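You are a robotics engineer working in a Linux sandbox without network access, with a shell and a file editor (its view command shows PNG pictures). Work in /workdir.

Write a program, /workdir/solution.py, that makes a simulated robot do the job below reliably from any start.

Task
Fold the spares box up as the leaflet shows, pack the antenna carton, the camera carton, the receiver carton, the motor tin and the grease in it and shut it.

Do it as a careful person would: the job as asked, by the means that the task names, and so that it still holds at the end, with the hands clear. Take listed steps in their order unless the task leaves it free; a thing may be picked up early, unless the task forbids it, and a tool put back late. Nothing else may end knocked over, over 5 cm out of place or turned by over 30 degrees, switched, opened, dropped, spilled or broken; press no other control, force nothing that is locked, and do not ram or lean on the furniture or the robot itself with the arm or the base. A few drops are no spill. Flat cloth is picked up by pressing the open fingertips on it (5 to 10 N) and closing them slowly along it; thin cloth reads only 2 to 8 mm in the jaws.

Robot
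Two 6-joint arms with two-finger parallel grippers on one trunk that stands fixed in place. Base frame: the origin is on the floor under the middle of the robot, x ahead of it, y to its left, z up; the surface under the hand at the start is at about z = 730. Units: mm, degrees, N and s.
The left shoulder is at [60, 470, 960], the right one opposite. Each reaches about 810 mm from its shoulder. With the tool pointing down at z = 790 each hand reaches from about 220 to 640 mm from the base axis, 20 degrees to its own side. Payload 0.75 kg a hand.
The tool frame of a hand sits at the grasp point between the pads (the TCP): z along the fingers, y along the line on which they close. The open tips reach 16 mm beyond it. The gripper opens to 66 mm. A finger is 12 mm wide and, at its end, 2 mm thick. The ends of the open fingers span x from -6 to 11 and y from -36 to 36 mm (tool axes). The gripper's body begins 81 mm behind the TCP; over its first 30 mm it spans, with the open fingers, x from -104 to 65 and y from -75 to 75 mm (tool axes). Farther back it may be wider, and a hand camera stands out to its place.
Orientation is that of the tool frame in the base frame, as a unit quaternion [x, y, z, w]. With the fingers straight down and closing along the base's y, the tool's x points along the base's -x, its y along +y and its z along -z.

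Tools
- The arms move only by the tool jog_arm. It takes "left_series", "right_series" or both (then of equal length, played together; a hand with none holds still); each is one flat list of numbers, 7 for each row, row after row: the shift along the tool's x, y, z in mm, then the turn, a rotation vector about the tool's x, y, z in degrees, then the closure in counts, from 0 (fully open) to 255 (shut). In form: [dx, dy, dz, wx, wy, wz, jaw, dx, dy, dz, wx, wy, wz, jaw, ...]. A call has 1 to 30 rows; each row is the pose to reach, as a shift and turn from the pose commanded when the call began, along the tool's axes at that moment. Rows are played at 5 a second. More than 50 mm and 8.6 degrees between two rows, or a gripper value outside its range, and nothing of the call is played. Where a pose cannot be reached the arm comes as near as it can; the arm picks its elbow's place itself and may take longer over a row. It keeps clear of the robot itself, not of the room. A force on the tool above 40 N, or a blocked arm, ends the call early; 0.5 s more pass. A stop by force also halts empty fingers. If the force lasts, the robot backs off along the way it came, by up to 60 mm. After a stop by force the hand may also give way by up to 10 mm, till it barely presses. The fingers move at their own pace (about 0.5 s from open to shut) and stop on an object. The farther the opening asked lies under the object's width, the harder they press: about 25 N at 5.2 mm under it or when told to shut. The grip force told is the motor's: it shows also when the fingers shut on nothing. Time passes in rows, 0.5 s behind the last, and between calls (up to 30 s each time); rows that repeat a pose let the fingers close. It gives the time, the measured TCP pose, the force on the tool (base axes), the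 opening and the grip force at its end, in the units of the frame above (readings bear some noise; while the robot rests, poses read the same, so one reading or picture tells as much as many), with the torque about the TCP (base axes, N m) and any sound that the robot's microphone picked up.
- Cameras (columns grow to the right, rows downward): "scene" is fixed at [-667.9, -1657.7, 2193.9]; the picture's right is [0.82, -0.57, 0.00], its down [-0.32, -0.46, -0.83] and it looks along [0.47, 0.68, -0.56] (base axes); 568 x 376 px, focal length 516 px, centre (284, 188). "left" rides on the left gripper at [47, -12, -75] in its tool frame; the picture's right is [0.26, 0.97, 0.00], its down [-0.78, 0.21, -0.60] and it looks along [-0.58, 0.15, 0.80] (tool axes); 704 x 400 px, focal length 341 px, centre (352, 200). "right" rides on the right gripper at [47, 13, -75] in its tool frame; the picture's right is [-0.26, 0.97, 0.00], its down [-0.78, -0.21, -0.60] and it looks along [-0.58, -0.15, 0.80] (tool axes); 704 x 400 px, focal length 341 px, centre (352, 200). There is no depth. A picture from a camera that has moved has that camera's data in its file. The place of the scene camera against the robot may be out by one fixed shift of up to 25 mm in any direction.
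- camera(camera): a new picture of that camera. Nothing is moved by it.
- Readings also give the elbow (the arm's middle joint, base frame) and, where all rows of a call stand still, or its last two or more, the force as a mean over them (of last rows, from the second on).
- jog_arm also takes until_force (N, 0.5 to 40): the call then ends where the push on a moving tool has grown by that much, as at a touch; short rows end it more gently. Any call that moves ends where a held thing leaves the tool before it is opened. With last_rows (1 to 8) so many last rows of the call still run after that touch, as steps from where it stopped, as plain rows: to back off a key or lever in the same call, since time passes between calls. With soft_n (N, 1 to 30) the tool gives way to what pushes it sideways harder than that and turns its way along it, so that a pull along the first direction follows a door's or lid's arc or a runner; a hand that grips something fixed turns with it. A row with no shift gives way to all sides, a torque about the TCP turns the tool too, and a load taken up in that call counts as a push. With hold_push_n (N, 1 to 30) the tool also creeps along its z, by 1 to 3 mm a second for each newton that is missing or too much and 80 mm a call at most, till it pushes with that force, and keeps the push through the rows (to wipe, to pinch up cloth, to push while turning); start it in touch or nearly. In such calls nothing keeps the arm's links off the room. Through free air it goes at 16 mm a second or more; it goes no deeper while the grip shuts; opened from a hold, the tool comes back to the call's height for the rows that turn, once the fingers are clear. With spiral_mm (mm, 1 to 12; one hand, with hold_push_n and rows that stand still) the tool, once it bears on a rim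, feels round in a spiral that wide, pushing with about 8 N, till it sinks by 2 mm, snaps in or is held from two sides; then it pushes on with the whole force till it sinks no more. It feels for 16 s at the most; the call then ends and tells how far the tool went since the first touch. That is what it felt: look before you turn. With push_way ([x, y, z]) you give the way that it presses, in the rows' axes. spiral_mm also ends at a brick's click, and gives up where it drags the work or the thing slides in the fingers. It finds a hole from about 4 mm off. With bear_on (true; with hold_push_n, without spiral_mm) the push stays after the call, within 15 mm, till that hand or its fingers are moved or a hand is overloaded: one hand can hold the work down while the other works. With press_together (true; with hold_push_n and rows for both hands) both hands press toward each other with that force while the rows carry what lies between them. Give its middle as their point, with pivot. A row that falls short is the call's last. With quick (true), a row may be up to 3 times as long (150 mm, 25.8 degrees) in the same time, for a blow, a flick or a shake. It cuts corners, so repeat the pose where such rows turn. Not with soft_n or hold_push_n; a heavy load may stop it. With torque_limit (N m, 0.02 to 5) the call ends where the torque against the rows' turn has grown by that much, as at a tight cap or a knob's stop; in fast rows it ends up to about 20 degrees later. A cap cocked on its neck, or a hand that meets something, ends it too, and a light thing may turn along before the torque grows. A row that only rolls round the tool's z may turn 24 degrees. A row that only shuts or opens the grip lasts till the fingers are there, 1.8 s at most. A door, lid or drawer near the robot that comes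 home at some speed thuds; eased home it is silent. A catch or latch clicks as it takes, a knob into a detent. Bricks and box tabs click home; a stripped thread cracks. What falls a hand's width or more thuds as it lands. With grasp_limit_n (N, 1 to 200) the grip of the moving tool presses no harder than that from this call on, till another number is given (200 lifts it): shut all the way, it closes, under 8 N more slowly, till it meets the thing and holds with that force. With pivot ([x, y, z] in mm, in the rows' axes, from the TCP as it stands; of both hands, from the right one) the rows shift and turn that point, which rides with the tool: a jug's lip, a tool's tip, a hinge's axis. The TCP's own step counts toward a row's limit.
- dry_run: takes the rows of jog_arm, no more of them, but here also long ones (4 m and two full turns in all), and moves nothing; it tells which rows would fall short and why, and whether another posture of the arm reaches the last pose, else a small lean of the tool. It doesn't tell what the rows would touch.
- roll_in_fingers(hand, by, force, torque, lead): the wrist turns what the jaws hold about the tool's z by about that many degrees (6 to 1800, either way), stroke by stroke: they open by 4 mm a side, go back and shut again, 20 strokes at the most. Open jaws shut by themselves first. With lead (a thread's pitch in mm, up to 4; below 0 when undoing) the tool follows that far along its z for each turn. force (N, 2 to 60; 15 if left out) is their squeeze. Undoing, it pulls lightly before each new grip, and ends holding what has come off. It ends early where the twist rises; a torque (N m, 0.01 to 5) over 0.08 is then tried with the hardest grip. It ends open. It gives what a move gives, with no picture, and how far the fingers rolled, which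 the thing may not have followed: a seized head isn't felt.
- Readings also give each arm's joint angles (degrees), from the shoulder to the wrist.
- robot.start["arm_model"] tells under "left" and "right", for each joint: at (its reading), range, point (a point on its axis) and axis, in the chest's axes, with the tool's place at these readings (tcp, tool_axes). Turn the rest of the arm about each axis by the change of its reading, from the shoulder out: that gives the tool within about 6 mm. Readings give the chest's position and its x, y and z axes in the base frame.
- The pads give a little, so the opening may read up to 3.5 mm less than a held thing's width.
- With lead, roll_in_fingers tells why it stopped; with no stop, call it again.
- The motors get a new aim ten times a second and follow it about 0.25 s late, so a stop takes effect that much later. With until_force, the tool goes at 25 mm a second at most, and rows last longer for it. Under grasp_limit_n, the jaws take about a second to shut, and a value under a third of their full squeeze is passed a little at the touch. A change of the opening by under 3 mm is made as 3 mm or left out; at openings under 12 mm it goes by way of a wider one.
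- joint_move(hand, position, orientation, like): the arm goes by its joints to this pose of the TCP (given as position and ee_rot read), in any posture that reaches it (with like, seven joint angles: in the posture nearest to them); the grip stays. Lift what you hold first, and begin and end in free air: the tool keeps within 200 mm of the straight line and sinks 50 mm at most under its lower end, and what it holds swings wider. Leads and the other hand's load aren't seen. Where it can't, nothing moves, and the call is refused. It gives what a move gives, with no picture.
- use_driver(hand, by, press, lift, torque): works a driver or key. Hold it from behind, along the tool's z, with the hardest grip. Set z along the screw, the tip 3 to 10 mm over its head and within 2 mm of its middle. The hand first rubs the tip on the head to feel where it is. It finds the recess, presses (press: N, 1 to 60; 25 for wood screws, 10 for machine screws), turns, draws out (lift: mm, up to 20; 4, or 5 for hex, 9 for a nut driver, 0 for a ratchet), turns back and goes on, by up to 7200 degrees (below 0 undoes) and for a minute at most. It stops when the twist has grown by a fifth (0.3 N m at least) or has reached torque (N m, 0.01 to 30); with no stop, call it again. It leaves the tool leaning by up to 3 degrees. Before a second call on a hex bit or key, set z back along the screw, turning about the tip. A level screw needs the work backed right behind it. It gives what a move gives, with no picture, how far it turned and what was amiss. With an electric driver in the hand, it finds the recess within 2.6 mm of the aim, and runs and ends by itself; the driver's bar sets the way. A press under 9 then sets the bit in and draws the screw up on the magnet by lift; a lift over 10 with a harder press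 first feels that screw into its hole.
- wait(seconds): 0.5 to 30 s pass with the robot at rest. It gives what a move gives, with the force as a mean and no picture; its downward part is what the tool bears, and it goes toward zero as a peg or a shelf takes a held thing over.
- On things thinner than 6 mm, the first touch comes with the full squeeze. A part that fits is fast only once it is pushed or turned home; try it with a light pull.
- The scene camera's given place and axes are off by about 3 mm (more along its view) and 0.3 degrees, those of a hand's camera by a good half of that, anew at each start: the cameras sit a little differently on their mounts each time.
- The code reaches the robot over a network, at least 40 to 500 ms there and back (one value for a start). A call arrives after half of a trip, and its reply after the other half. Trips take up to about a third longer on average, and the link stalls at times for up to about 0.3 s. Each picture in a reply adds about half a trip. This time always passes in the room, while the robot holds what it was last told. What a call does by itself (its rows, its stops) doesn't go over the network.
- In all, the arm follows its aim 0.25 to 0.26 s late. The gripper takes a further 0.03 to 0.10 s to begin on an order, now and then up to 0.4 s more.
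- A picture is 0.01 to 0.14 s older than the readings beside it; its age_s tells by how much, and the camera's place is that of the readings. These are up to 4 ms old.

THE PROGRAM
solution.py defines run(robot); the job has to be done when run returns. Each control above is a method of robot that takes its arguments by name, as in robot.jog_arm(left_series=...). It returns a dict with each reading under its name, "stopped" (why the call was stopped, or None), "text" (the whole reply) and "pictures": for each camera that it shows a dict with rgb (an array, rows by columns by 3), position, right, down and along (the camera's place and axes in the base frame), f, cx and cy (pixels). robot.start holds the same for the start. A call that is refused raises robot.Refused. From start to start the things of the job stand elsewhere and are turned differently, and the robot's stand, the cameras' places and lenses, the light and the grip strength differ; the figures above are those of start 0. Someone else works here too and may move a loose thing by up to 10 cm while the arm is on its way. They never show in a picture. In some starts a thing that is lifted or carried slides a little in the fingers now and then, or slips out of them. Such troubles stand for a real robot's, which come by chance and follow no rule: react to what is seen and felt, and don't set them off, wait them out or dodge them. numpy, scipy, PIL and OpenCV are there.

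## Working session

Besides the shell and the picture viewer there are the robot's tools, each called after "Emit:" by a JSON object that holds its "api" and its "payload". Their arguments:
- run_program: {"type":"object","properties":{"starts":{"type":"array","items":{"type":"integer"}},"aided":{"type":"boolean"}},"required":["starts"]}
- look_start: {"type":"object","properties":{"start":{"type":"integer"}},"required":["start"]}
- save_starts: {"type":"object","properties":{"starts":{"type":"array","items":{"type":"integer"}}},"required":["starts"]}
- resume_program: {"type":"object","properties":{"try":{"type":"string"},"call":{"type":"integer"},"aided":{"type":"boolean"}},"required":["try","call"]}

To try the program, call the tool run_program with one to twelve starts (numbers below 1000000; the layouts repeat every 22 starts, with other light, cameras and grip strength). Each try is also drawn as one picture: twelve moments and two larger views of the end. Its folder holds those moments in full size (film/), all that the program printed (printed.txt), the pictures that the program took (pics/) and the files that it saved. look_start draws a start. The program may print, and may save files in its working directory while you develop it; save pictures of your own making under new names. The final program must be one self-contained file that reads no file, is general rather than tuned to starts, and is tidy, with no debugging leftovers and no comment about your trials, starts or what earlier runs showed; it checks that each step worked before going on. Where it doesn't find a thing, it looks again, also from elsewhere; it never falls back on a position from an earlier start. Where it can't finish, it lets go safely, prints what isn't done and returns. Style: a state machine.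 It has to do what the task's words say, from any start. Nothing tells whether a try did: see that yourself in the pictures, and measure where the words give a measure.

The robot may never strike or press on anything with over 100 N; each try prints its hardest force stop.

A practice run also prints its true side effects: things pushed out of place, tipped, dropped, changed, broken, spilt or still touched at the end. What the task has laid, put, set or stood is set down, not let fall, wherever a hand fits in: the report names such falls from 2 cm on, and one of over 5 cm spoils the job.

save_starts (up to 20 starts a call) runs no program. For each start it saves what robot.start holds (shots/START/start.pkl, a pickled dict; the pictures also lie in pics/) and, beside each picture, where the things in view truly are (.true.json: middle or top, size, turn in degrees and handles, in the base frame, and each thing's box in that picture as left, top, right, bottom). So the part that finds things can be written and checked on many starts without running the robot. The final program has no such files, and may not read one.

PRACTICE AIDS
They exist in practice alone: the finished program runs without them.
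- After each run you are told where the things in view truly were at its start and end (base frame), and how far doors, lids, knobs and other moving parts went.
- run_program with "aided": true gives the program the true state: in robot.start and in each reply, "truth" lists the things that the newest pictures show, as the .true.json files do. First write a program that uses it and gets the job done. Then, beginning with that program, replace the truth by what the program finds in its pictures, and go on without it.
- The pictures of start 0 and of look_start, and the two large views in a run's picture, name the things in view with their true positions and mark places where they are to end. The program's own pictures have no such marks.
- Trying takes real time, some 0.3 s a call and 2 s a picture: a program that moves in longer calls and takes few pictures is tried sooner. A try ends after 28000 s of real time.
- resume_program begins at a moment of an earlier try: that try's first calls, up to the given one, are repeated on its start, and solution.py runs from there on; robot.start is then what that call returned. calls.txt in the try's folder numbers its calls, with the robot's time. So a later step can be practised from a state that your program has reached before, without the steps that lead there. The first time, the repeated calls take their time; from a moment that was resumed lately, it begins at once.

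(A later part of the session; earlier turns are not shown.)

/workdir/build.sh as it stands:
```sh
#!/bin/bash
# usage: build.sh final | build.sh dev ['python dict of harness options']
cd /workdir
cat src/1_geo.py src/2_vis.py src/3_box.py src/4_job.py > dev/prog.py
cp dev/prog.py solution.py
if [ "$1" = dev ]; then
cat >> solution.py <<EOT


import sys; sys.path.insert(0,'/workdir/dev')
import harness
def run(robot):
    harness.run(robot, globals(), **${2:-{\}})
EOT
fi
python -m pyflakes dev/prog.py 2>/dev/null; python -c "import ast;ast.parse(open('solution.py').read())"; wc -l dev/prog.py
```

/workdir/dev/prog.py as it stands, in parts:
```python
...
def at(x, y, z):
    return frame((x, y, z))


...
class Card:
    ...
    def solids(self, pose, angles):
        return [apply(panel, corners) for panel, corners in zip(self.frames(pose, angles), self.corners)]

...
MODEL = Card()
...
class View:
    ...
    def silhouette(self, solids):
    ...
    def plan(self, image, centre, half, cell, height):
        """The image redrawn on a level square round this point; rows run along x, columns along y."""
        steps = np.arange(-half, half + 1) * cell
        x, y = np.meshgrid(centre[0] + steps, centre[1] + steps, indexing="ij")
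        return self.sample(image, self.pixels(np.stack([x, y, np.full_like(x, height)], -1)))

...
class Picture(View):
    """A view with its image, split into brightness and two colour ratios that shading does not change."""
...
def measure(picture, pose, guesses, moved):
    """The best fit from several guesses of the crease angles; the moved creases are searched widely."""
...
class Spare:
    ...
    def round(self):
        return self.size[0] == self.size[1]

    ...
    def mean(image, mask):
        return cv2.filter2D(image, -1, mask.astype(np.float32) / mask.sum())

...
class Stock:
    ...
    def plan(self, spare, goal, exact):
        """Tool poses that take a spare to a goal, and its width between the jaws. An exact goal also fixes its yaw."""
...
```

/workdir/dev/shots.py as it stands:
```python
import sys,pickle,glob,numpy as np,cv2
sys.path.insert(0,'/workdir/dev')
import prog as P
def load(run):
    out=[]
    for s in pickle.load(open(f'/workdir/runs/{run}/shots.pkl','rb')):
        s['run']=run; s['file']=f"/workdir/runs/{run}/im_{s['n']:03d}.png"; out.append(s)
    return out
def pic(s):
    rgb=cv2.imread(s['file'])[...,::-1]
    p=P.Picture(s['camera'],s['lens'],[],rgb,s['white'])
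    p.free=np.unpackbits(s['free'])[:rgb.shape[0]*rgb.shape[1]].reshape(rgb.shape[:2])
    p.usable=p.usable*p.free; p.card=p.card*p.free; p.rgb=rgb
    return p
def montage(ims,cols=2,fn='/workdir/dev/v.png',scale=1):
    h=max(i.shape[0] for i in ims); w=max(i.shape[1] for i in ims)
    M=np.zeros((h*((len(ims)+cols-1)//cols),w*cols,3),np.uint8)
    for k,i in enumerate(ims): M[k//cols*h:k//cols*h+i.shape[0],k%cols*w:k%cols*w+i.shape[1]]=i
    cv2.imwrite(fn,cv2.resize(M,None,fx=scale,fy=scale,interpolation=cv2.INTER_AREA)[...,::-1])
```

Emit:
{"api": "run_program", "payload": {"starts": [19,8,13,3], "aided": true}}

```text
start 19: the program ran to its end; ended at 1483 s after 640 calls; force stops 2, the hardest at 40 N; side effects: none; picture: runs/058_start19/film.png
truly, at the start (base frame, mm): spares box middle [326.0, 54.0, 731.0], turned -91.0 degrees; antenna carton middle [598.0, -90.0, 740.0], turned -66.0 degrees; spares box inside top [328.0, 54.0, 733.0], turned -91.0 degrees; camera carton middle [560.0, 242.0, 740.0], turned 8.0 degrees; receiver carton middle [599.0, 350.0, 739.0], turned -111.0 degrees; motor tin middle [402.0, -124.0, 741.0], turned 3.0 degrees; grease middle [403.0, -221.0, 740.0], turned 28.0 degrees; spares box right side middle [323.0, -55.0, 731.0], turned to 0.0 degrees (shut 90.0, open 0.0); spares box right back ear middle [407.0, -57.0, 731.0], turned to 0.0 degrees (shut 90.0, open 0.0); spares box right front ear middle [237.0, -53.0, 731.0], turned to -0.0 degrees (shut 90.0, open 0.0); spares box left side middle [329.0, 163.0, 731.0], turned to 0.0 degrees (shut 90.0, open 0.0); spares box left front ear middle [242.0, 165.0, 731.0], turned to -0.0 degrees (shut 90.0, open 0.0); spares box left back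 ear middle [412.0, 161.0, 731.0], turned to 0.0 degrees (shut 90.0, open 0.0); spares box right lid wing middle [490.0, -48.0, 731.0], turned to 0.0 degrees (shut 90.0, open 0.0); spares box front wall middle [242.0, 56.0, 731.0], turned to -0.0 degrees (shut 90.0, open 0.0); spares box back wall middle [410.0, 52.0, 731.0], turned to -0.0 degrees (shut 90.0, open 0.0)
truly, at the end (base frame, mm): spares box middle [327.0, -29.0, 731.0], turned -1.0 degrees; antenna carton middle [468.0, -337.0, 740.0], turned -65.0 degrees; spares box inside top [327.0, -27.0, 733.0], turned -1.0 degrees; camera carton middle [371.0, -47.0, 743.0], turned 89.0 degrees; motor tin middle [315.0, -39.0, 753.0], turned 62.0 degrees; grease middle [373.0, 0.0, 743.0], turned 27.0 degrees; spares box lid flap middle [330.0, 198.0, 748.0], turned to 66.3 degrees (shut 90.0, open 0.0); race tray middle [318.0, -380.0, 742.0], turned -90.0 degrees; spares box left lid wing middle [248.0, 138.0, 748.0], turned to 92.9 degrees (shut 90.0, open 0.0); spares box lid middle [329.0, 134.0, 731.0], turned to -0.0 degrees (shut 90.0, open 0.0); spares box right lid wing middle [411.0, 136.0, 748.0], turned to 92.9 degrees (shut 90.0, open 0.0); spares box wall top middle [326.0, -87.0, 777.0], turned to 81.1 degrees (shut 90.0, open 0.0); spares box front wall middle [326.0, -91.0, 754.0], turned to 89.4 degrees (shut 90.0, open 0.0); spares box inner wall middle [326.0, -84.0, 755.0], turned to 97.9 degrees (shut 90.0, open 0.0); spares box right front ear middle [384.0, -88.0, 755.0], turned to 89.6 degrees (shut 90.0, open 0.0); spares box back wall middle [328.0, 55.0, 731.0], turned to 0.0 degrees (shut 90.0, open 0.0)
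truly, parts that move: spares box right side turns from 90 (shut) to 0 (open) degrees: 0 at the start, -0.1 to 150.7 on the way, 88.7 at the end; spares box right back ear turns from 90 (shut) to 0 (open) degrees: 0 at the start, -44.5 to 172 on the way, 91.3 at the end; spares box right front ear turns from 90 (shut) to 0 (open) degrees: -0 at the start, -44.5 to 150.4 on the way, 89.6 at the end; spares box left side turns from 90 (shut) to 0 (open) degrees: 0 at the start, -0.1 to 152 on the way, 89 at the end; spares box left front ear turns from 90 (shut) to 0 (open) degrees: -0 at the start, -48.7 to 149.8 on the way, 89.6 at the end; spares box left back ear turns from 90 (shut) to 0 (open) degrees: 0 at the start, -48.7 to 172 on the way, 91.4 at the end; spares box right lid wing turns from 90 (shut) to 0 (open) degrees: 0 at the start, 0 to 172 on the way, 92.9 at the end; spares box front wall turns from 90 (shut) to 0 (open) degrees: -0 at the start, -0 to 90.5 on the way, 89.4 at the end
Trouble while trying to make room for folding: the antenna carton is not well in the fingers
Trouble while trying to fold the sides up: stopped in row 30 (right hand): the force on the tool passed its limit at 40 N (the readings are from after the stop); the commanded pose is now the measured one
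Trouble while trying to fold the sides up: stopped in row 30 (left hand): the force on the tool passed its limit at 40 N (the readings are from after the stop); the commanded pose is now the measured one
Trouble while trying to fold and lock the front wall: stopped in row 4 (right hand): the held thing left the tool; the commanded pose is now the measured one
Trouble while trying to pack the spares: stopped in row 9 (right hand): the held thing left the tool; the commanded pose is now the measured one
Trouble while trying to pack the spares: the grease is not to be seen
Trouble while trying to pack the spares: the grease is not to be seen
Trouble while trying to pack the spares: the grease is not to be seen
Trouble while trying to pack the spares: the grease is not to be seen
Not done: pack the spares; shut the lid

start 8: the program ran to its end; ended at 1616 s after 685 calls; force stops 1, the hardest at 40 N; side effects: none; picture: runs/058_start8/film.png
truly, at the start (base frame, mm): spares box middle [304.0, 112.0, 731.0], turned -109.0 degrees; antenna carton middle [350.0, -247.0, 740.0], turned 80.0 degrees; spares box inside top [306.0, 112.0, 733.0], turned -109.0 degrees; camera carton middle [339.0, 300.0, 740.0], turned -122.0 degrees; receiver carton middle [470.0, 269.0, 739.0], turned -137.0 degrees; motor tin middle [405.0, -130.0, 741.0], turned -40.0 degrees; grease middle [418.0, -203.0, 740.0], turned -121.0 degrees; spares box right back ear middle [347.0, -18.0, 731.0], turned to 0.0 degrees (shut 90.0, open 0.0); spares box right lid wing middle [428.0, -36.0, 731.0], turned to 0.0 degrees (shut 90.0, open 0.0); spares box right side middle [268.0, 9.0, 731.0], turned to 0.0 degrees (shut 90.0, open 0.0); spares box left side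 middle [340.0, 215.0, 731.0], turned to 0.0 degrees (shut 90.0, open 0.0); spares box left back ear middle [419.0, 187.0, 731.0], turned to 0.0 degrees (shut 90.0, open 0.0); spares box left front ear middle [259.0, 244.0, 731.0], turned to -0.0 degrees (shut 90.0, open 0.0); spares box back wall middle [383.0, 84.0, 731.0], turned to -0.0 degrees (shut 90.0, open 0.0); spares box front wall middle [225.0, 140.0, 731.0], turned to -0.0 degrees (shut 90.0, open 0.0); spares box left lid wing middle [493.0, 150.0, 731.0], turned to 0.0 degrees (shut 90.0, open 0.0)
truly, at the end (base frame, mm): spares box middle [323.0, -177.0, 731.0], turned 1.0 degrees; antenna carton middle [297.0, -158.0, 743.0], turned -5.0 degrees; spares box inside top [323.0, -175.0, 733.0], turned 1.0 degrees; camera carton middle [370.0, -204.0, 743.0], turned -87.0 degrees; receiver carton middle [276.0, -198.0, 742.0], turned -96.0 degrees; motor tin middle [325.0, -204.0, 744.0], turned -42.0 degrees; grease middle [366.0, -158.0, 743.0], turned -113.0 degrees; spares box wall top middle [323.0, -235.0, 776.0], turned to 90.7 degrees (shut 90.0, open 0.0); spares box front wall middle [323.0, -239.0, 754.0], turned to 89.3 degrees (shut 90.0, open 0.0); spares box inner wall middle [323.0, -232.0, 754.0], turned to 88.4 degrees (shut 90.0, open 0.0); spares box left front ear middle [265.0, -236.0, 754.0], turned to 89.6 degrees (shut 90.0, open 0.0); race tray middle [268.0, -380.0, 742.0], turned -90.0 degrees; spares box right side middle [409.0, -176.0, 754.0], turned to 89.3 degrees (shut 90.0, open 0.0); spares box left side middle [236.0, -178.0, 754.0], turned to 89.3 degrees (shut 90.0, open 0.0); spares box right back ear middle [383.0, -119.0, 754.0], turned to 92.2 degrees (shut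 90.0, open 0.0); spares box left back ear middle [261.0, -120.0, 754.0], turned to 92.1 degrees (shut 90.0, open 0.0)
truly, parts that move: spares box right back ear turns from 90 (shut) to 0 (open) degrees: 0 at the start, -75.2 to 172 on the way, 92.2 at the end; spares box right lid wing turns from 90 (shut) to 0 (open) degrees: 0 at the start, 0 to 172 on the way, 92.2 at the end; spares box right side turns from 90 (shut) to 0 (open) degrees: 0 at the start, -0.1 to 160 on the way, 89.3 at the end; spares box left side turns from 90 (shut) to 0 (open) degrees: 0 at the start, -0.1 to 155.4 on the way, 89.3 at the end; spares box left back ear turns from 90 (shut) to 0 (open) degrees: 0 at the start, -64 to 172 on the way, 92.1 at the end; spares box left front ear turns from 90 (shut) to 0 (open) degrees: -0 at the start, -64 to 151.1 on the way, 89.6 at the end; spares box back wall turns from 90 (shut) to 0 (open) degrees: -0 at the start, -0.4 to 91.6 on the way, 21.2 at the end; spares box front wall turns from 90 (shut) to 0 (open) degrees: -0 at the start, -0 to 90.6 on the way, 89.3 at the end
Trouble while trying to make room for folding: the antenna carton is not well in the fingers
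Trouble while trying to fold the sides up: stopped in row 30 (left hand): the force on the tool passed its limit at 40 N (the readings are from after the stop); the commanded pose is now the measured one
Trouble while trying to shut the lid: the box does not look as it should
Trouble while trying to shut the lid: the box does not look as it should
Trouble while trying to shut the lid: the box does not look as it should
Trouble while trying to shut the lid: the box does not look as it should
Trouble while trying to shut the lid: the box does not look as it should
Not done: shut the lid

start 13: the program ran to its end; ended at 1459 s after 659 calls; force stops 3, the hardest at 40 N; side effects: none; picture: runs/058_start13/film.png
truly, at the start (base frame, mm): spares box middle [369.0, 60.0, 731.0], turned -78.0 degrees; antenna carton middle [406.0, -144.0, 740.0], turned -11.0 degrees; spares box inside top [371.0, 60.0, 733.0], turned -78.0 degrees; camera carton middle [626.0, 300.0, 740.0], turned -178.0 degrees; receiver carton middle [427.0, 270.0, 739.0], turned 29.0 degrees; motor tin middle [581.0, -152.0, 741.0], turned 175.0 degrees; grease middle [481.0, -224.0, 740.0], turned -106.0 degrees; spares box left side middle [347.0, 167.0, 731.0], turned to 0.0 degrees (shut 90.0, open 0.0); spares box left back ear middle [429.0, 184.0, 731.0], turned to 0.0 degrees (shut 90.0, open 0.0); spares box left front ear middle [262.0, 149.0, 731.0], turned to -0.0 degrees (shut 90.0, open 0.0); spares box back wall middle [451.0, 77.0, 731.0], turned to -0.0 degrees (shut 90.0, open 0.0); spares box left lid wing middle [511.0, 190.0, 731.0], turned to 0.0 degrees (shut 90.0, open 0.0); spares box front wall middle [286.0, 43.0, 731.0], turned to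 -0.0 degrees (shut 90.0, open 0.0); spares box lid middle [529.0, 94.0, 731.0], turned to -0.0 degrees (shut 90.0, open 0.0); spares box wall top middle [261.0, 37.0, 731.0], turned to -0.0 degrees (shut 90.0, open 0.0); spares box inner wall middle [236.0, 32.0, 731.0], turned to -0.0 degrees (shut 90.0, open 0.0)
truly, at the end (base frame, mm): spares box middle [334.0, -33.0, 731.0], turned 0.0 degrees; antenna carton middle [516.0, -457.0, 740.0], turned -11.0 degrees; spares box inside top [334.0, -31.0, 733.0], turned 0.0 degrees; camera carton middle [377.0, -51.0, 743.0], turned -90.0 degrees; receiver carton middle [287.0, -47.0, 742.0], turned 90.0 degrees; motor tin middle [333.0, -43.0, 744.0], turned 170.0 degrees; grease middle [379.0, -5.0, 743.0], turned -106.0 degrees; spares box lid flap middle [334.0, 194.0, 748.0], turned to 64.4 degrees (shut 90.0, open 0.0); race tray middle [368.0, -380.0, 742.0], turned -90.0 degrees; spares box right lid wing middle [415.0, 133.0, 748.0], turned to 93.4 degrees (shut 90.0, open 0.0); spares box lid middle [334.0, 130.0, 732.0], turned to -0.0 degrees (shut 90.0, open 0.0); spares box wall top middle [334.0, -92.0, 777.0], turned to 88.9 degrees (shut 90.0, open 0.0); spares box front wall middle [334.0, -95.0, 754.0], turned to 89.3 degrees (shut 90.0, open 0.0); spares box inner wall middle [334.0, -88.0, 754.0], turned to 90.2 degrees (shut 90.0, open 0.0); spares box back wall middle [334.0, 51.0, 732.0], turned to 0.0 degrees (shut 90.0, open 0.0); spares box left back ear middle [273.0, 24.0, 754.0], turned to 91.3 degrees (shut 90.0, open 0.0)
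truly, parts that move: spares box left side turns from 90 (shut) to 0 (open) degrees: 0 at the start, -0.1 to 151 on the way, 89.3 at the end; spares box left back ear turns from 90 (shut) to 0 (open) degrees: 0 at the start, -45.3 to 172 on the way, 91.3 at the end; spares box left front ear turns from 90 (shut) to 0 (open) degrees: -0 at the start, -45.4 to 151.3 on the way, 89.6 at the end; spares box back wall turns from 90 (shut) to 0 (open) degrees: -0 at the start, -0.2 to 1.5 on the way, 0 at the end; spares box left lid wing turns from 90 (shut) to 0 (open) degrees: 0 at the start, 0 to 172 on the way, 92.5 at the end; spares box front wall turns from 90 (shut) to 0 (open) degrees: -0 at the start, -0 to 90.6 on the way, 89.3 at the end; spares box lid turns from 90 (shut) to 0 (open) degrees: -0 at the start, -0.2 to 1.3 on the way, -0 at the end; spares box wall top turns from 90 (shut) to 0 (open) degrees: -0 at the start, -0.7 to 90.7 on the way, 88.9 at the end
Trouble while trying to fold the sides up: stopped in row 30 (right hand): the force on the tool passed its limit at 40 N (the readings are from after the stop); the commanded pose is now the measured one
Trouble while trying to fold the sides up: stopped in row 30 (left hand): the force on the tool passed its limit at 40 N (the readings are from after the stop); the commanded pose is now the measured one
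Trouble while trying to fold and lock the front wall: stopped in row 3 (right hand): the held thing left the tool; the commanded pose is now the measured one
Trouble while trying to crease the lid's flap: stopped in row 6 (left hand): the force on the tool passed its limit at 40 N (the readings are from after the stop); the commanded pose is now the measured one
Trouble while trying to pack the spares: the motor tin came down on something
Trouble while trying to pack the spares: the grease is not to be seen
Trouble while trying to pack the spares: the grease is not to be seen
Trouble while trying to pack the spares: the grease is not to be seen
Trouble while trying to pack the spares: the grease is not to be seen
Not done: pack the spares; shut the lid

start 3: the program ran to its end; ended at 1361 s after 630 calls; force stops 2, the hardest at 40 N; side effects: none; picture: runs/058_start3/film.png
truly, at the start (base frame, mm): spares box middle [361.0, 155.0, 731.0], turned -76.0 degrees; antenna carton middle [514.0, -11.0, 740.0], turned 19.0 degrees; spares box inside top [362.0, 155.0, 733.0], turned -76.0 degrees; camera carton middle [337.0, 360.0, 740.0], turned -125.0 degrees; receiver carton middle [411.0, 456.0, 739.0], turned -151.0 degrees; motor tin middle [381.0, -151.0, 741.0], turned -135.0 degrees; grease middle [493.0, -242.0, 740.0], turned 21.0 degrees; spares box left back ear middle [415.0, 281.0, 731.0], turned to 0.0 degrees (shut 90.0, open 0.0); spares box left lid wing middle [497.0, 291.0, 731.0], turned to 0.0 degrees (shut 90.0, open 0.0); spares box left side middle [334.0, 261.0, 731.0], turned to 0.0 degrees (shut 90.0, open 0.0); spares box right front ear middle [303.0, 28.0, 731.0], turned to -0.0 degrees (shut 90.0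, open 0.0); spares box right side middle [388.0, 49.0, 731.0], turned to 0.0 degrees (shut 90.0, open 0.0); spares box back wall middle [442.0, 176.0, 731.0], turned to -0.0 degrees (shut 90.0, open 0.0); spares box left front ear middle [250.0, 239.0, 731.0], turned to -0.0 degrees (shut 90.0, open 0.0); spares box lid middle [519.0, 195.0, 731.0], turned to -0.0 degrees (shut 90.0, open 0.0); spares box inner wall middle [229.0, 122.0, 731.0], turned to 0.0 degrees (shut 90.0, open 0.0)
truly, at the end (base frame, mm): spares box middle [331.0, -25.0, 731.0], turned 0.0 degrees; antenna carton middle [468.0, -427.0, 740.0], turned -41.0 degrees; spares box inside top [331.0, -23.0, 733.0], turned 0.0 degrees; camera carton middle [375.0, -42.0, 743.0], turned -90.0 degrees; receiver carton middle [285.0, -38.0, 742.0], turned -90.0 degrees; motor tin middle [328.0, -35.0, 744.0], turned -136.0 degrees; grease middle [375.0, 6.0, 743.0], turned 24.0 degrees; race tray middle [318.0, -330.0, 742.0], turned -90.0 degrees; spares box lid flap middle [330.0, 202.0, 748.0], turned to 67.1 degrees (shut 90.0, open 0.0); spares box left lid wing middle [249.0, 141.0, 748.0], turned to 92.4 degrees (shut 90.0, open 0.0); spares box right lid wing middle [412.0, 141.0, 748.0], turned to 92.9 degrees (shut 90.0, open 0.0); spares box lid middle [331.0, 138.0, 731.0], turned to -0.0 degrees (shut 90.0, open 0.0); spares box wall top middle [332.0, -84.0, 777.0], turned to 90.4 degrees (shut 90.0, open 0.0); spares box front wall middle [332.0, -87.0, 754.0], turned to 89.3 degrees (shut 90.0, open 0.0); spares box inner wall middle [332.0, -80.0, 754.0], turned to 88.7 degrees (shut 90.0, open 0.0); spares box back wall middle [331.0, 59.0, 731.0], turned to 0.0 degrees (shut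 90.0, open 0.0)
truly, parts that move: spares box left back ear turns from 90 (shut) to 0 (open) degrees: 0 at the start, -77.6 to 172 on the way, 90.7 at the end; spares box left lid wing turns from 90 (shut) to 0 (open) degrees: 0 at the start, 0 to 172 on the way, 92.4 at the end; spares box left side turns from 90 (shut) to 0 (open) degrees: 0 at the start, -0.1 to 160.7 on the way, 89.4 at the end; spares box right front ear turns from 90 (shut) to 0 (open) degrees: -0 at the start, -49.5 to 153 on the way, 89.6 at the end; spares box right side turns from 90 (shut) to 0 (open) degrees: 0 at the start, 0 to 152.1 on the way, 89.2 at the end; spares box back wall turns from 90 (shut) to 0 (open) degrees: -0 at the start, -0.4 to 2 on the way, 0 at the end; spares box left front ear turns from 90 (shut) to 0 (open) degrees: -0 at the start, -77.6 to 149.3 on the way, 89.6 at the end; spares box lid turns from 90 (shut) to 0 (open) degrees: -0 at the start, -0.3 to 1.7 on the way, -0 at the end
Trouble while trying to fold the sides up: stopped in row 6 (left hand): the force on the tool passed its limit at 40 N (the readings are from after the stop); the commanded pose is now the measured one
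Trouble while trying to fold the sides up: stopped in row 30 (right hand): the force on the tool passed its limit at 40 N (the readings are from after the stop); the commanded pose is now the measured one
Trouble while trying to fold and lock the front wall: stopped in row 4 (right hand): the held thing left the tool; the commanded pose is now the measured one
Trouble while trying to fold and lock the front wall: stopped in row 2 (right hand): the held thing left the tool; the commanded pose is now the measured one
Trouble while trying to fold and lock the front wall: stopped in row 2 (right hand): the held thing left the tool; the commanded pose is now the measured one
Trouble while trying to pack the spares: the grease is not well in the fingers
Trouble while trying to pack the spares: the grease is not to be seen
Trouble while trying to pack the spares: the grease is not to be seen
Trouble while trying to pack the spares: the grease is not to be seen
Trouble while trying to pack the spares: the grease is not to be seen
Not done: pack the spares; shut the lid
```

```bash
cd /workdir && for d in runs/058_*; do echo $d; grep -E "PRINT|END|STOPPED|NOT SEEN|REFUSED|Error" $d/trace.txt | cut -c1-200; done
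```

```text
runs/058_start13
runs/058_start19
runs/058_start3
runs/058_start8grep: runs/058_start13/trace.txt: No such file or directory
grep: runs/058_start19/trace.txt: No such file or directory
grep: runs/058_start3/trace.txt: No such file or directory
grep: runs/058_start8/trace.txt: No such file or directory
```

```bash
cd /workdir && cat dryall.sh && tail -3 solution.py && ls runs/058_start3 && ls runs/058_start3/pics | tail -12 && tail -4 runs/058_start3/calls.txt
```

```text
cd /workdir; ./build.sh final >/dev/null; python dev/dry.py 0 1 2 3 4 5 6 7 8 9 10 > /tmp/d1.txt 2>&1 & python dev/dry.py 11 12 13 14 15 16 17 18 19 20 21 > /tmp/d2.txt 2>&1; wait
cat /tmp/d1.txt /tmp/d2.txt | grep -v '^    ' | cut -c1-150 | uniq | awk '/DONE/{printf "%s:%s/%s ",$1,$3,$NF; next}{print}'; echo; cat /tmp/d1.txt /tmp/d2.txt | grep '^    ' | awk '{k=$1" "$3; n[k]++; if(!(k in m)||$2<m[k])m[k]=$2} END{for(k in n)print k,m[k],"x"n[k]}' | sort

def run(robot):
    Job(robot).run()
calls.txt
film
film.png
pics
printed.txt
solution.py
678_right.json
678_right.png
680_right.json
680_right.png
684_left.json
684_left.png
686_left.json
686_left.png
688_left.json
688_left.png
690_left.json
690_left.png
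627 1355.0 s camera
628 1358.1 s jog_arm
629 1358.3 s camera
630 1361.2 s jog_arm
```

```bash
cd /workdir && sed -i 's#./build.sh final >/dev/null;#cat src/1_geo.py src/2_vis.py src/3_box.py src/4_job.py > dev/prog.py;#' dryall.sh
python - <<'E'
import sys,glob; sys.path.insert(0,'/workdir/dev')
from shots import *
ims=[]
for st in (3,13,19):
    f=sorted(glob.glob(f'/workdir/runs/058_start{st}/pics/*_right.png'))
    print(st,[x[-13:-10] for x in f[-32:]])
    for x in (f[-20],f[-19]): 
        im=cv2.imread(x)[...,::-1].copy(); cv2.putText(im,f'{st} {x[-13:-4]}',(5,15),0,0.5,(255,0,0)); ims.append(im)
montage(ims)
E
```

```text
3 ['389', '396', '426', '463', '470', '483', '568', '581', '583', '593', '595', '597', '600', '613', '615', '617', '619', '621', '623', '625', '637', '640', '642', '644', '656', '658', '660', '662', '674', '676', '678', '680']
13 ['373', '383', '392', '400', '430', '484', '491', '506', '592', '612', '614', '627', '629', '643', '645', '647', '649', '651', '653', '655', '667', '669', '671', '673', '686', '688', '690', '692', '704', '706', '708', '710']
19 ['576', '578', '580', '593', '595', '597', '611', '613', '615', '617', '619', '621', '623', '625', '637', '640', '642', '644', '646', '648', '660', '662', '664', '666', '668', '670', '683', '685', '687', '689', '691', '693']
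```

View /workdir/dev/v.png

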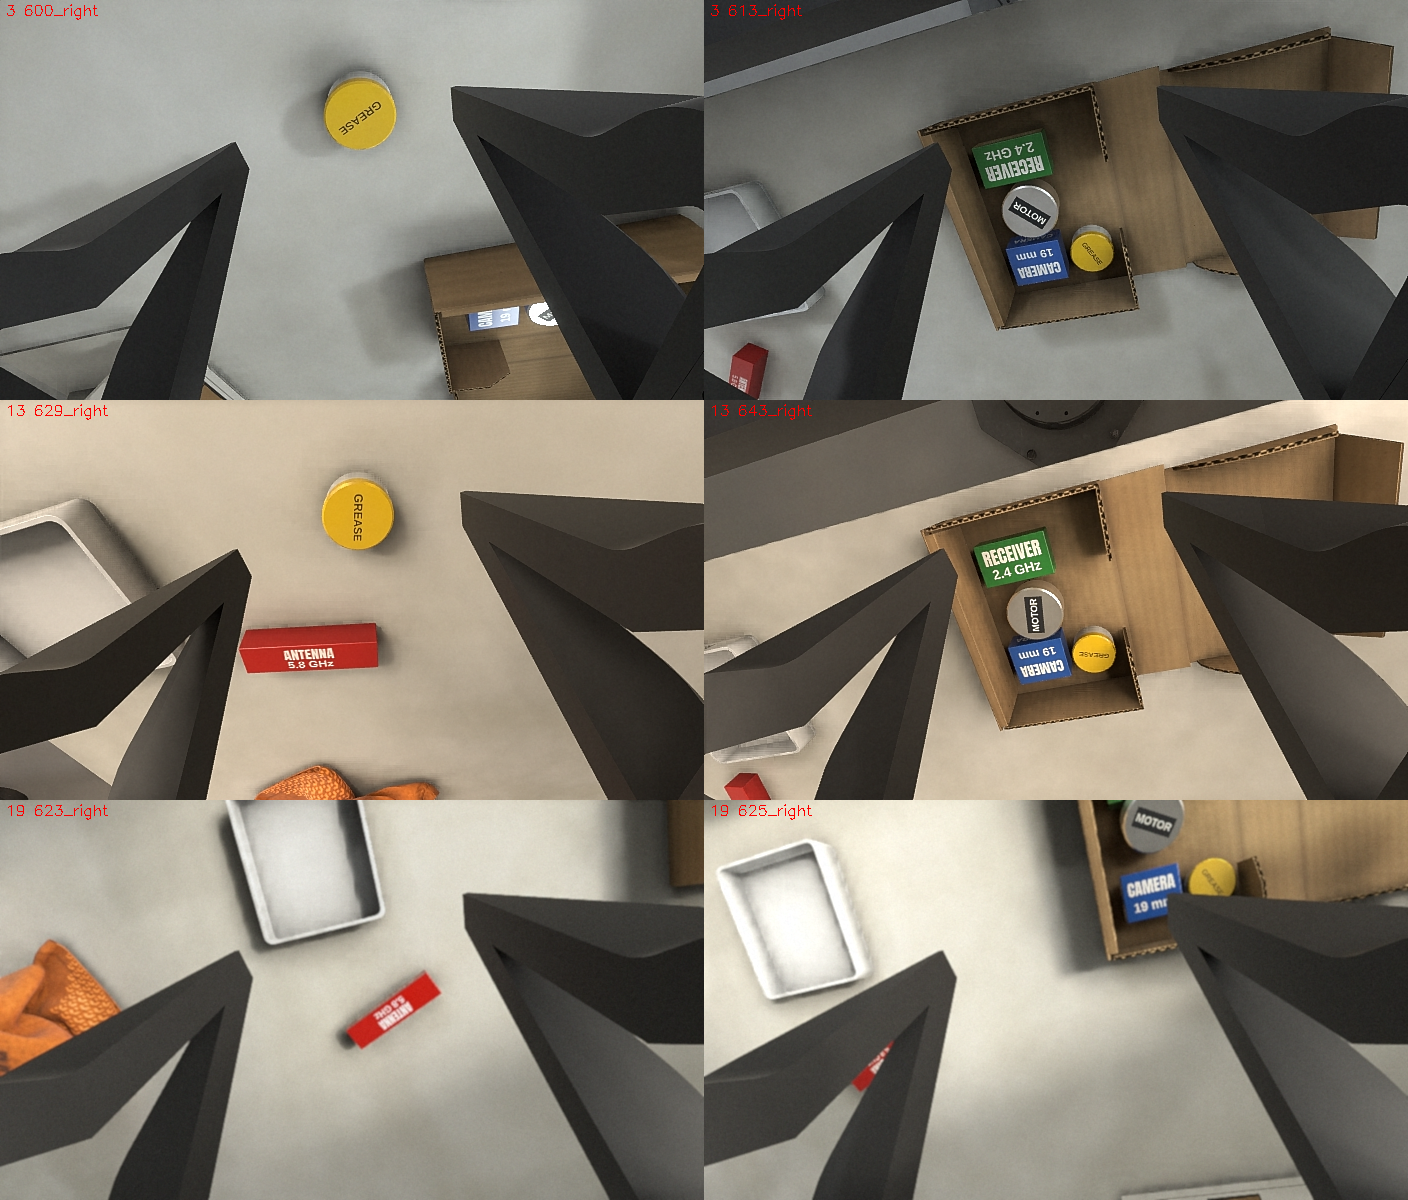

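```bash
cd /workdir && python - <<'E'
import sys,glob,json; sys.path.insert(0,'/workdir/dev')
from shots import *
def raw(fn,first):
    lens=(340,np.array([352,200]),(400,704))
    w=P.Picture(np.eye(4),lens,[],cv2.imread(first)[...,::-1],None).white
    return P.Picture(np.eye(4),lens,[],cv2.imread(fn)[...,::-1],w)
ims=[]
for st,n,c in ((3,613,(387,250)),(13,643,(390,252)),(19,625,(508,75))):
    f=sorted(glob.glob(f'/workdir/runs/058_start{st}/pics/*_right.png'))
    p=raw(f'/workdir/runs/058_start{st}/pics/{n}_right.png',f[1])
    ch=np.hypot(p.warm,p.green); hue=np.degrees(np.arctan2(p.green,p.warm))
    w=np.s_[c[1]-12:c[1]+12,c[0]-12:c[0]+12]
    print(st,'lid chroma',np.percentile(ch[w],[10,50,90]).round(2),'hue',np.percentile(hue[w],[10,50,90]).round(0),'green',np.median(p.green[w]).round(2))
    m=(ch>0.62)&(np.abs(hue-20)<11); m2=m.copy(); m2[c[1]-28:c[1]+28,c[0]-28:c[0]+28]=0
    print('   others',m2.sum(),np.percentile(ch[m2],[10,50,90,99]).round(2),np.percentile(hue[m2],[10,50,90,99]).round(0),np.percentile(p.green[m2],[50,90,99]).round(2))
    ims.append(np.dstack([m*255,np.clip(p.green*400,0,255),np.clip(ch*120,0,255)]).astype(np.uint8))
montage(ims,3,scale=0.6)
for run in ('054_start19','054_start8','054_start0','057_start0'):
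    o=[]
    for s in load(run):
        t=s['T'].get('grease')
        if not t or 'calib' in s['where'] or 'find' in s['where']: continue
        p=pic(s); top=t['centre'][2]+10; c=np.array(t['centre'][:2])+(3,0)
        if p.plan(p.free,c,22,1.0,top).mean()<0.9: continue
        a,b=np.median(p.plan(p.warm,c,9,1.0,top)),np.median(p.plan(p.green,c,9,1.0,top)); o.append(f'{np.hypot(a,b):.2f}/{np.degrees(np.arctan2(b,a)):.0f}')
    print(run,' '.join(o))
E
```

```text
3 lid chroma [1.3  1.54 1.66] hue [19. 20. 21.] green 0.54
   others 241 [0.64 0.71 0.89 1.08] [ 9. 10. 13. 30.] [0.13 0.18 0.34]
13 lid chroma [1.4  1.69 1.84] hue [20. 21. 22.] green 0.61
   others 399 [0.68 0.86 1.17 1.35] [ 9. 10. 13. 29.] [0.16 0.25 0.49]
19 lid chroma [1.02 1.12 1.21] hue [18. 19. 19.] green 0.37
   others 397 [0.66 0.74 1.09 1.33] [ 9. 10. 16. 28.] [0.14 0.25 0.4 ]
054_start19 1.37/22 1.57/22 1.83/22
054_start8 1.52/20 1.56/21 1.44/20 1.60/21 1.60/21
054_start0 1.56/20 1.35/19 1.45/22
057_start0 1.01/20 1.38/20 1.60/21 1.62/21 1.60/21 1.54/21 0.47/7
```

View /workdir/dev/v.png

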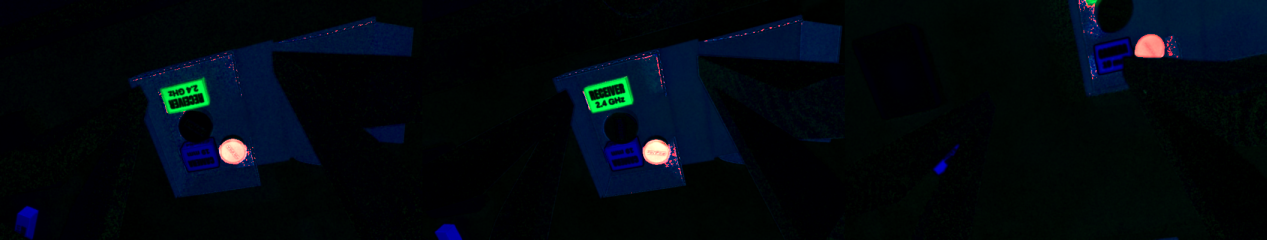

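```bash
cd /workdir && python - <<'E'
import sys,glob; sys.path.insert(0,'/workdir/dev')
from shots import *
ims=[]
f=sorted(glob.glob(f'/workdir/runs/058_start19/pics/*_right.png')); print([x[-13:-10] for x in f[-40:-24]])
for x in f[-33:-27]:
    im=cv2.imread(x)[...,::-1].copy(); cv2.putText(im,f'19 {x[-13:-4]}',(5,20),0,0.7,(255,0,0)); ims.append(im)
f=sorted(glob.glob(f'/workdir/runs/058_start8/pics/*t.png')); print([x[-13:-4] for x in f[-22:]])
f=[x for x in f if 'left' in x]
for x in f[-18:-12]:
    im=cv2.imread(x)[...,::-1].copy(); cv2.putText(im,f'8 {x[-12:-4]}',(5,20),0,0.7,(255,0,0)); ims.append(im)
montage(ims,3,scale=0.66)
E
```

```text
['391', '421', '472', '479', '492', '559', '572', '574', '576', '578', '580', '593', '595', '597', '611', '613']
['644_right', '657_right', '/671_left', '/692_left', '/702_left', '/704_left', '/706_left', '/717_left', '/719_left', '/721_left', '/724_left', '/726_left', '/728_left', '/731_left', '/733_left', '/735_left', '/738_left', '/740_left', '/742_left', '/745_left', '/748_left', '/750_left']
```

View /workdir/dev/v.png

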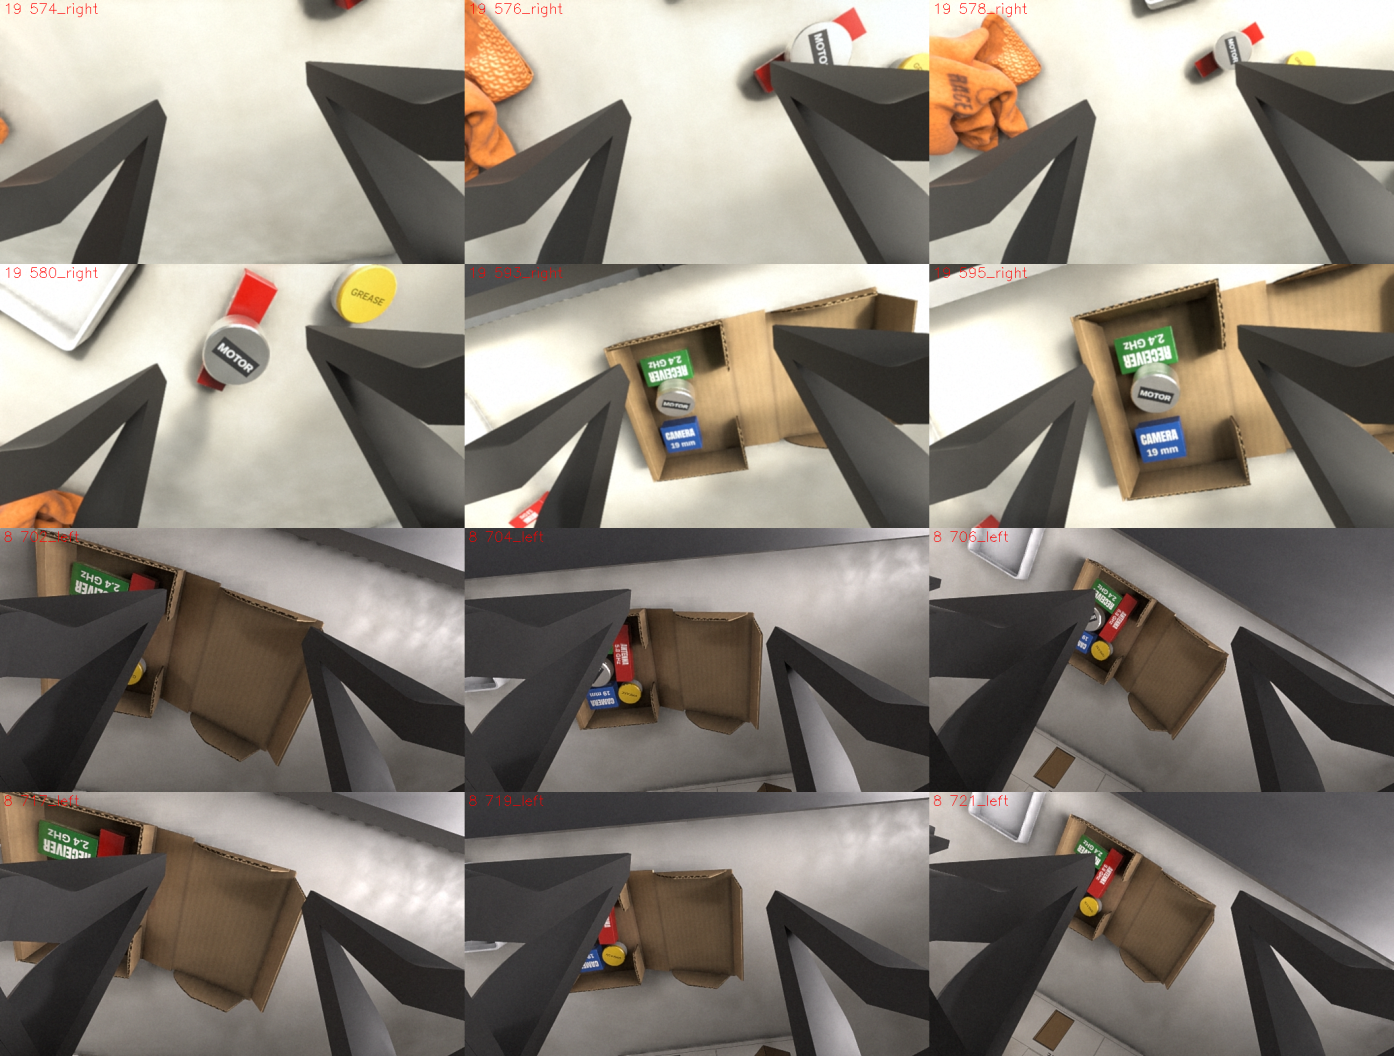

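```bash
cd /workdir && grep -n camera runs/058_start8/calls.txt | tail -24 | tr '\n' ';'; ls runs/058_start8/film; ls runs/058_start8/pics/*png | tail -28 | xargs -n1 basename | tr '\n' ' '; python - <<'E'
import sys,glob; sys.path.insert(0,'/workdir/dev')
from shots import *
ims=[]
f=sorted(glob.glob(f'/workdir/runs/058_start8/pics/*t.png'))
for x in f[-22:-18]:
    im=cv2.imread(x)[...,::-1].copy(); cv2.putText(im,f'8 {x[-12:-4]}',(5,20),0,0.7,(255,0,0)); ims.append(im)
montage(ims,2,scale=0.9)
E
```

```text
577:577 1365.3 s camera;579:579 1371.8 s camera;581:581 1376.2 s camera;594:594 1400.7 s camera;608:608 1430.8 s camera;628:628 1483.8 s camera;638:638 1511.4 s camera;640:640 1514.0 s camera;642:642 1517.2 s camera;652:652 1543.9 s camera;654:654 1546.5 s camera;656:656 1549.7 s camera;659:659 1559.1 s camera;661:661 1561.7 s camera;663:663 1564.9 s camera;666:666 1574.6 s camera;668:668 1577.2 s camera;670:670 1580.4 s camera;673:673 1589.9 s camera;675:675 1592.6 s camera;677:677 1595.8 s camera;680:680 1605.3 s camera;682:682 1608.0 s camera;684:684 1611.2 s camera;00_0s.png
01_48s.png
02_100s.png
03_159s.png
04_255s.png
05_402s.png
06_552s.png
07_730s.png
08_903s.png
09_1114s.png
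10_1376s.png
11_1616s.png
607_left.png 611_right.png 624_right.png 626_right.png 639_right.png 641_right.png 644_right.png 657_right.png 671_left.png 692_left.png 702_left.png 704_left.png 706_left.png 717_left.png 719_left.png 721_left.png 724_left.png 726_left.png 728_left.png 731_left.png 733_left.png 735_left.png 738_left.png 740_left.png 742_left.png 745_left.png 748_left.png 750_left.png 
```

View /workdir/dev/v.png

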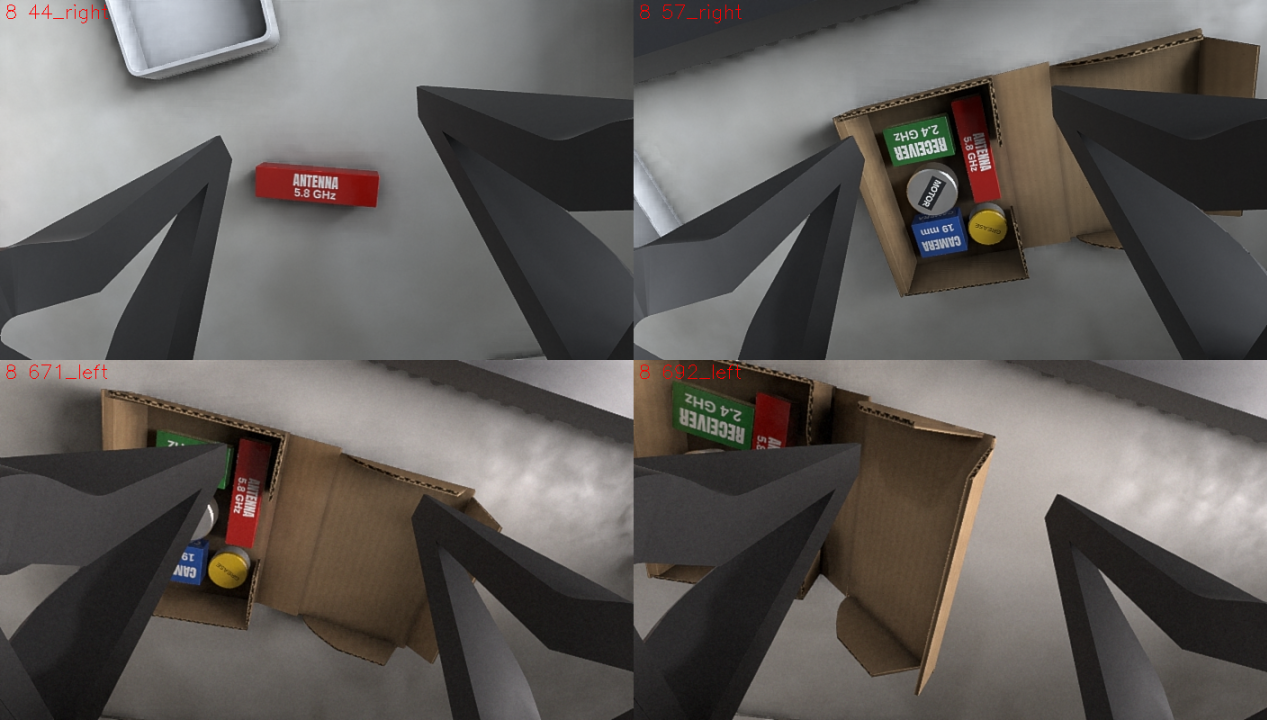

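```bash
cd /workdir && python - <<'E'
import sys; sys.path.insert(0,'/workdir/dev')
from shots import *
def agree(p,f):
    sil=p.silhouette(P.MODEL.solids(f.pose,f.angles))>0
    near=cv2.dilate(sil.astype(np.uint8),np.ones((61,61),np.uint8))>0
    card=(p.card>0)&near; other=(p.card<0)
    return (card&sil).sum()/max(1,card.sum()+(other&sil).sum())
for run in ('054_start19','054_start8','055_start0','057_start0'):
    o=[]
    for s in load(run):
        if not s['guesses'] or 'inspect' not in s['where'] or (run[:3]=='055' and s['n']>420): continue
        p=pic(s); f=P.measure(p,s['pose'],s['guesses'],s['moved'])
        bad=P.measure(p,s['pose']@P.at(120,20,0),s['guesses'][:1],())
        o.append(f"{s['n']}:{f.share:.2f}/{agree(p,f):.2f}({bad.share:.2f}/{agree(p,bad):.2f})")
    print(run,' '.join(o))
E
```

```text
054_start19 102:0.99/0.99(0.14/0.73) 111:0.94/0.99(0.22/0.77) 120:0.97/0.99(0.21/0.75) 127:0.96/0.99(0.22/0.74) 141:0.92/0.98(0.13/0.65) 150:0.97/0.99(0.23/0.71) 165:0.88/0.98(0.12/0.72) 172:0.88/0.98(0.21/0.70) 179:0.91/0.98(0.17/0.67)
054_start8 118:0.93/0.98(0.17/0.75) 127:0.98/0.99(0.23/0.77) 136:0.98/0.99(0.19/0.76) 143:0.97/0.99(0.24/0.73) 151:0.95/0.99(0.13/0.68) 164:0.93/0.98(0.16/0.69) 172:0.97/0.99(0.26/0.73) 186:0.89/0.98(0.21/0.69)
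055_start0 162:0.93/0.98(0.21/0.72) 171:0.89/0.98(0.22/0.72) 180:0.94/0.99(0.25/0.76) 194:0.95/0.98(0.12/0.71) 199:0.93/0.98(0.14/0.66) 208:0.95/0.98(0.13/0.65) 217:0.95/0.98(0.16/0.66) 227:0.95/0.99(0.15/0.64) 236:0.90/0.99(0.30/0.71) 243:0.89/0.99(0.31/0.67) 252:0.90/0.99(0.33/0.60) 267:0.88/0.98(0.18/0.50) 275:0.88/0.98(0.23/0.46) 284:0.92/0.98(0.27/0.68) 305:0.70/0.97(0.00/0.61) 312:0.73/0.97(0.26/0.57) 350:0.51/0.89(0.19/0.65) 388:0.49/0.86(0.35/0.57) 390:0.68/0.91(0.00/0.24)
057_start0 275:0.90/0.98(0.24/0.46) 282:0.87/0.98(0.23/0.69) 301:0.95/0.99(0.29/0.48) 308:0.76/0.98(0.10/0.46) 321:0.74/0.98(0.13/0.45) 334:0.76/0.98(0.18/0.43) 346:0.99/0.99(0.04/0.53) 353:0.98/0.99(0.05/0.43) 367:1.00/0.99(0.08/0.42) 376:1.00/0.99(0.12/0.40) 388:1.00/0.99(0.18/0.45) 400:0.98/0.99(0.20/0.50) 494:0.97/0.96(0.07/0.68) 514:0.97/0.99(0.09/0.22)
```

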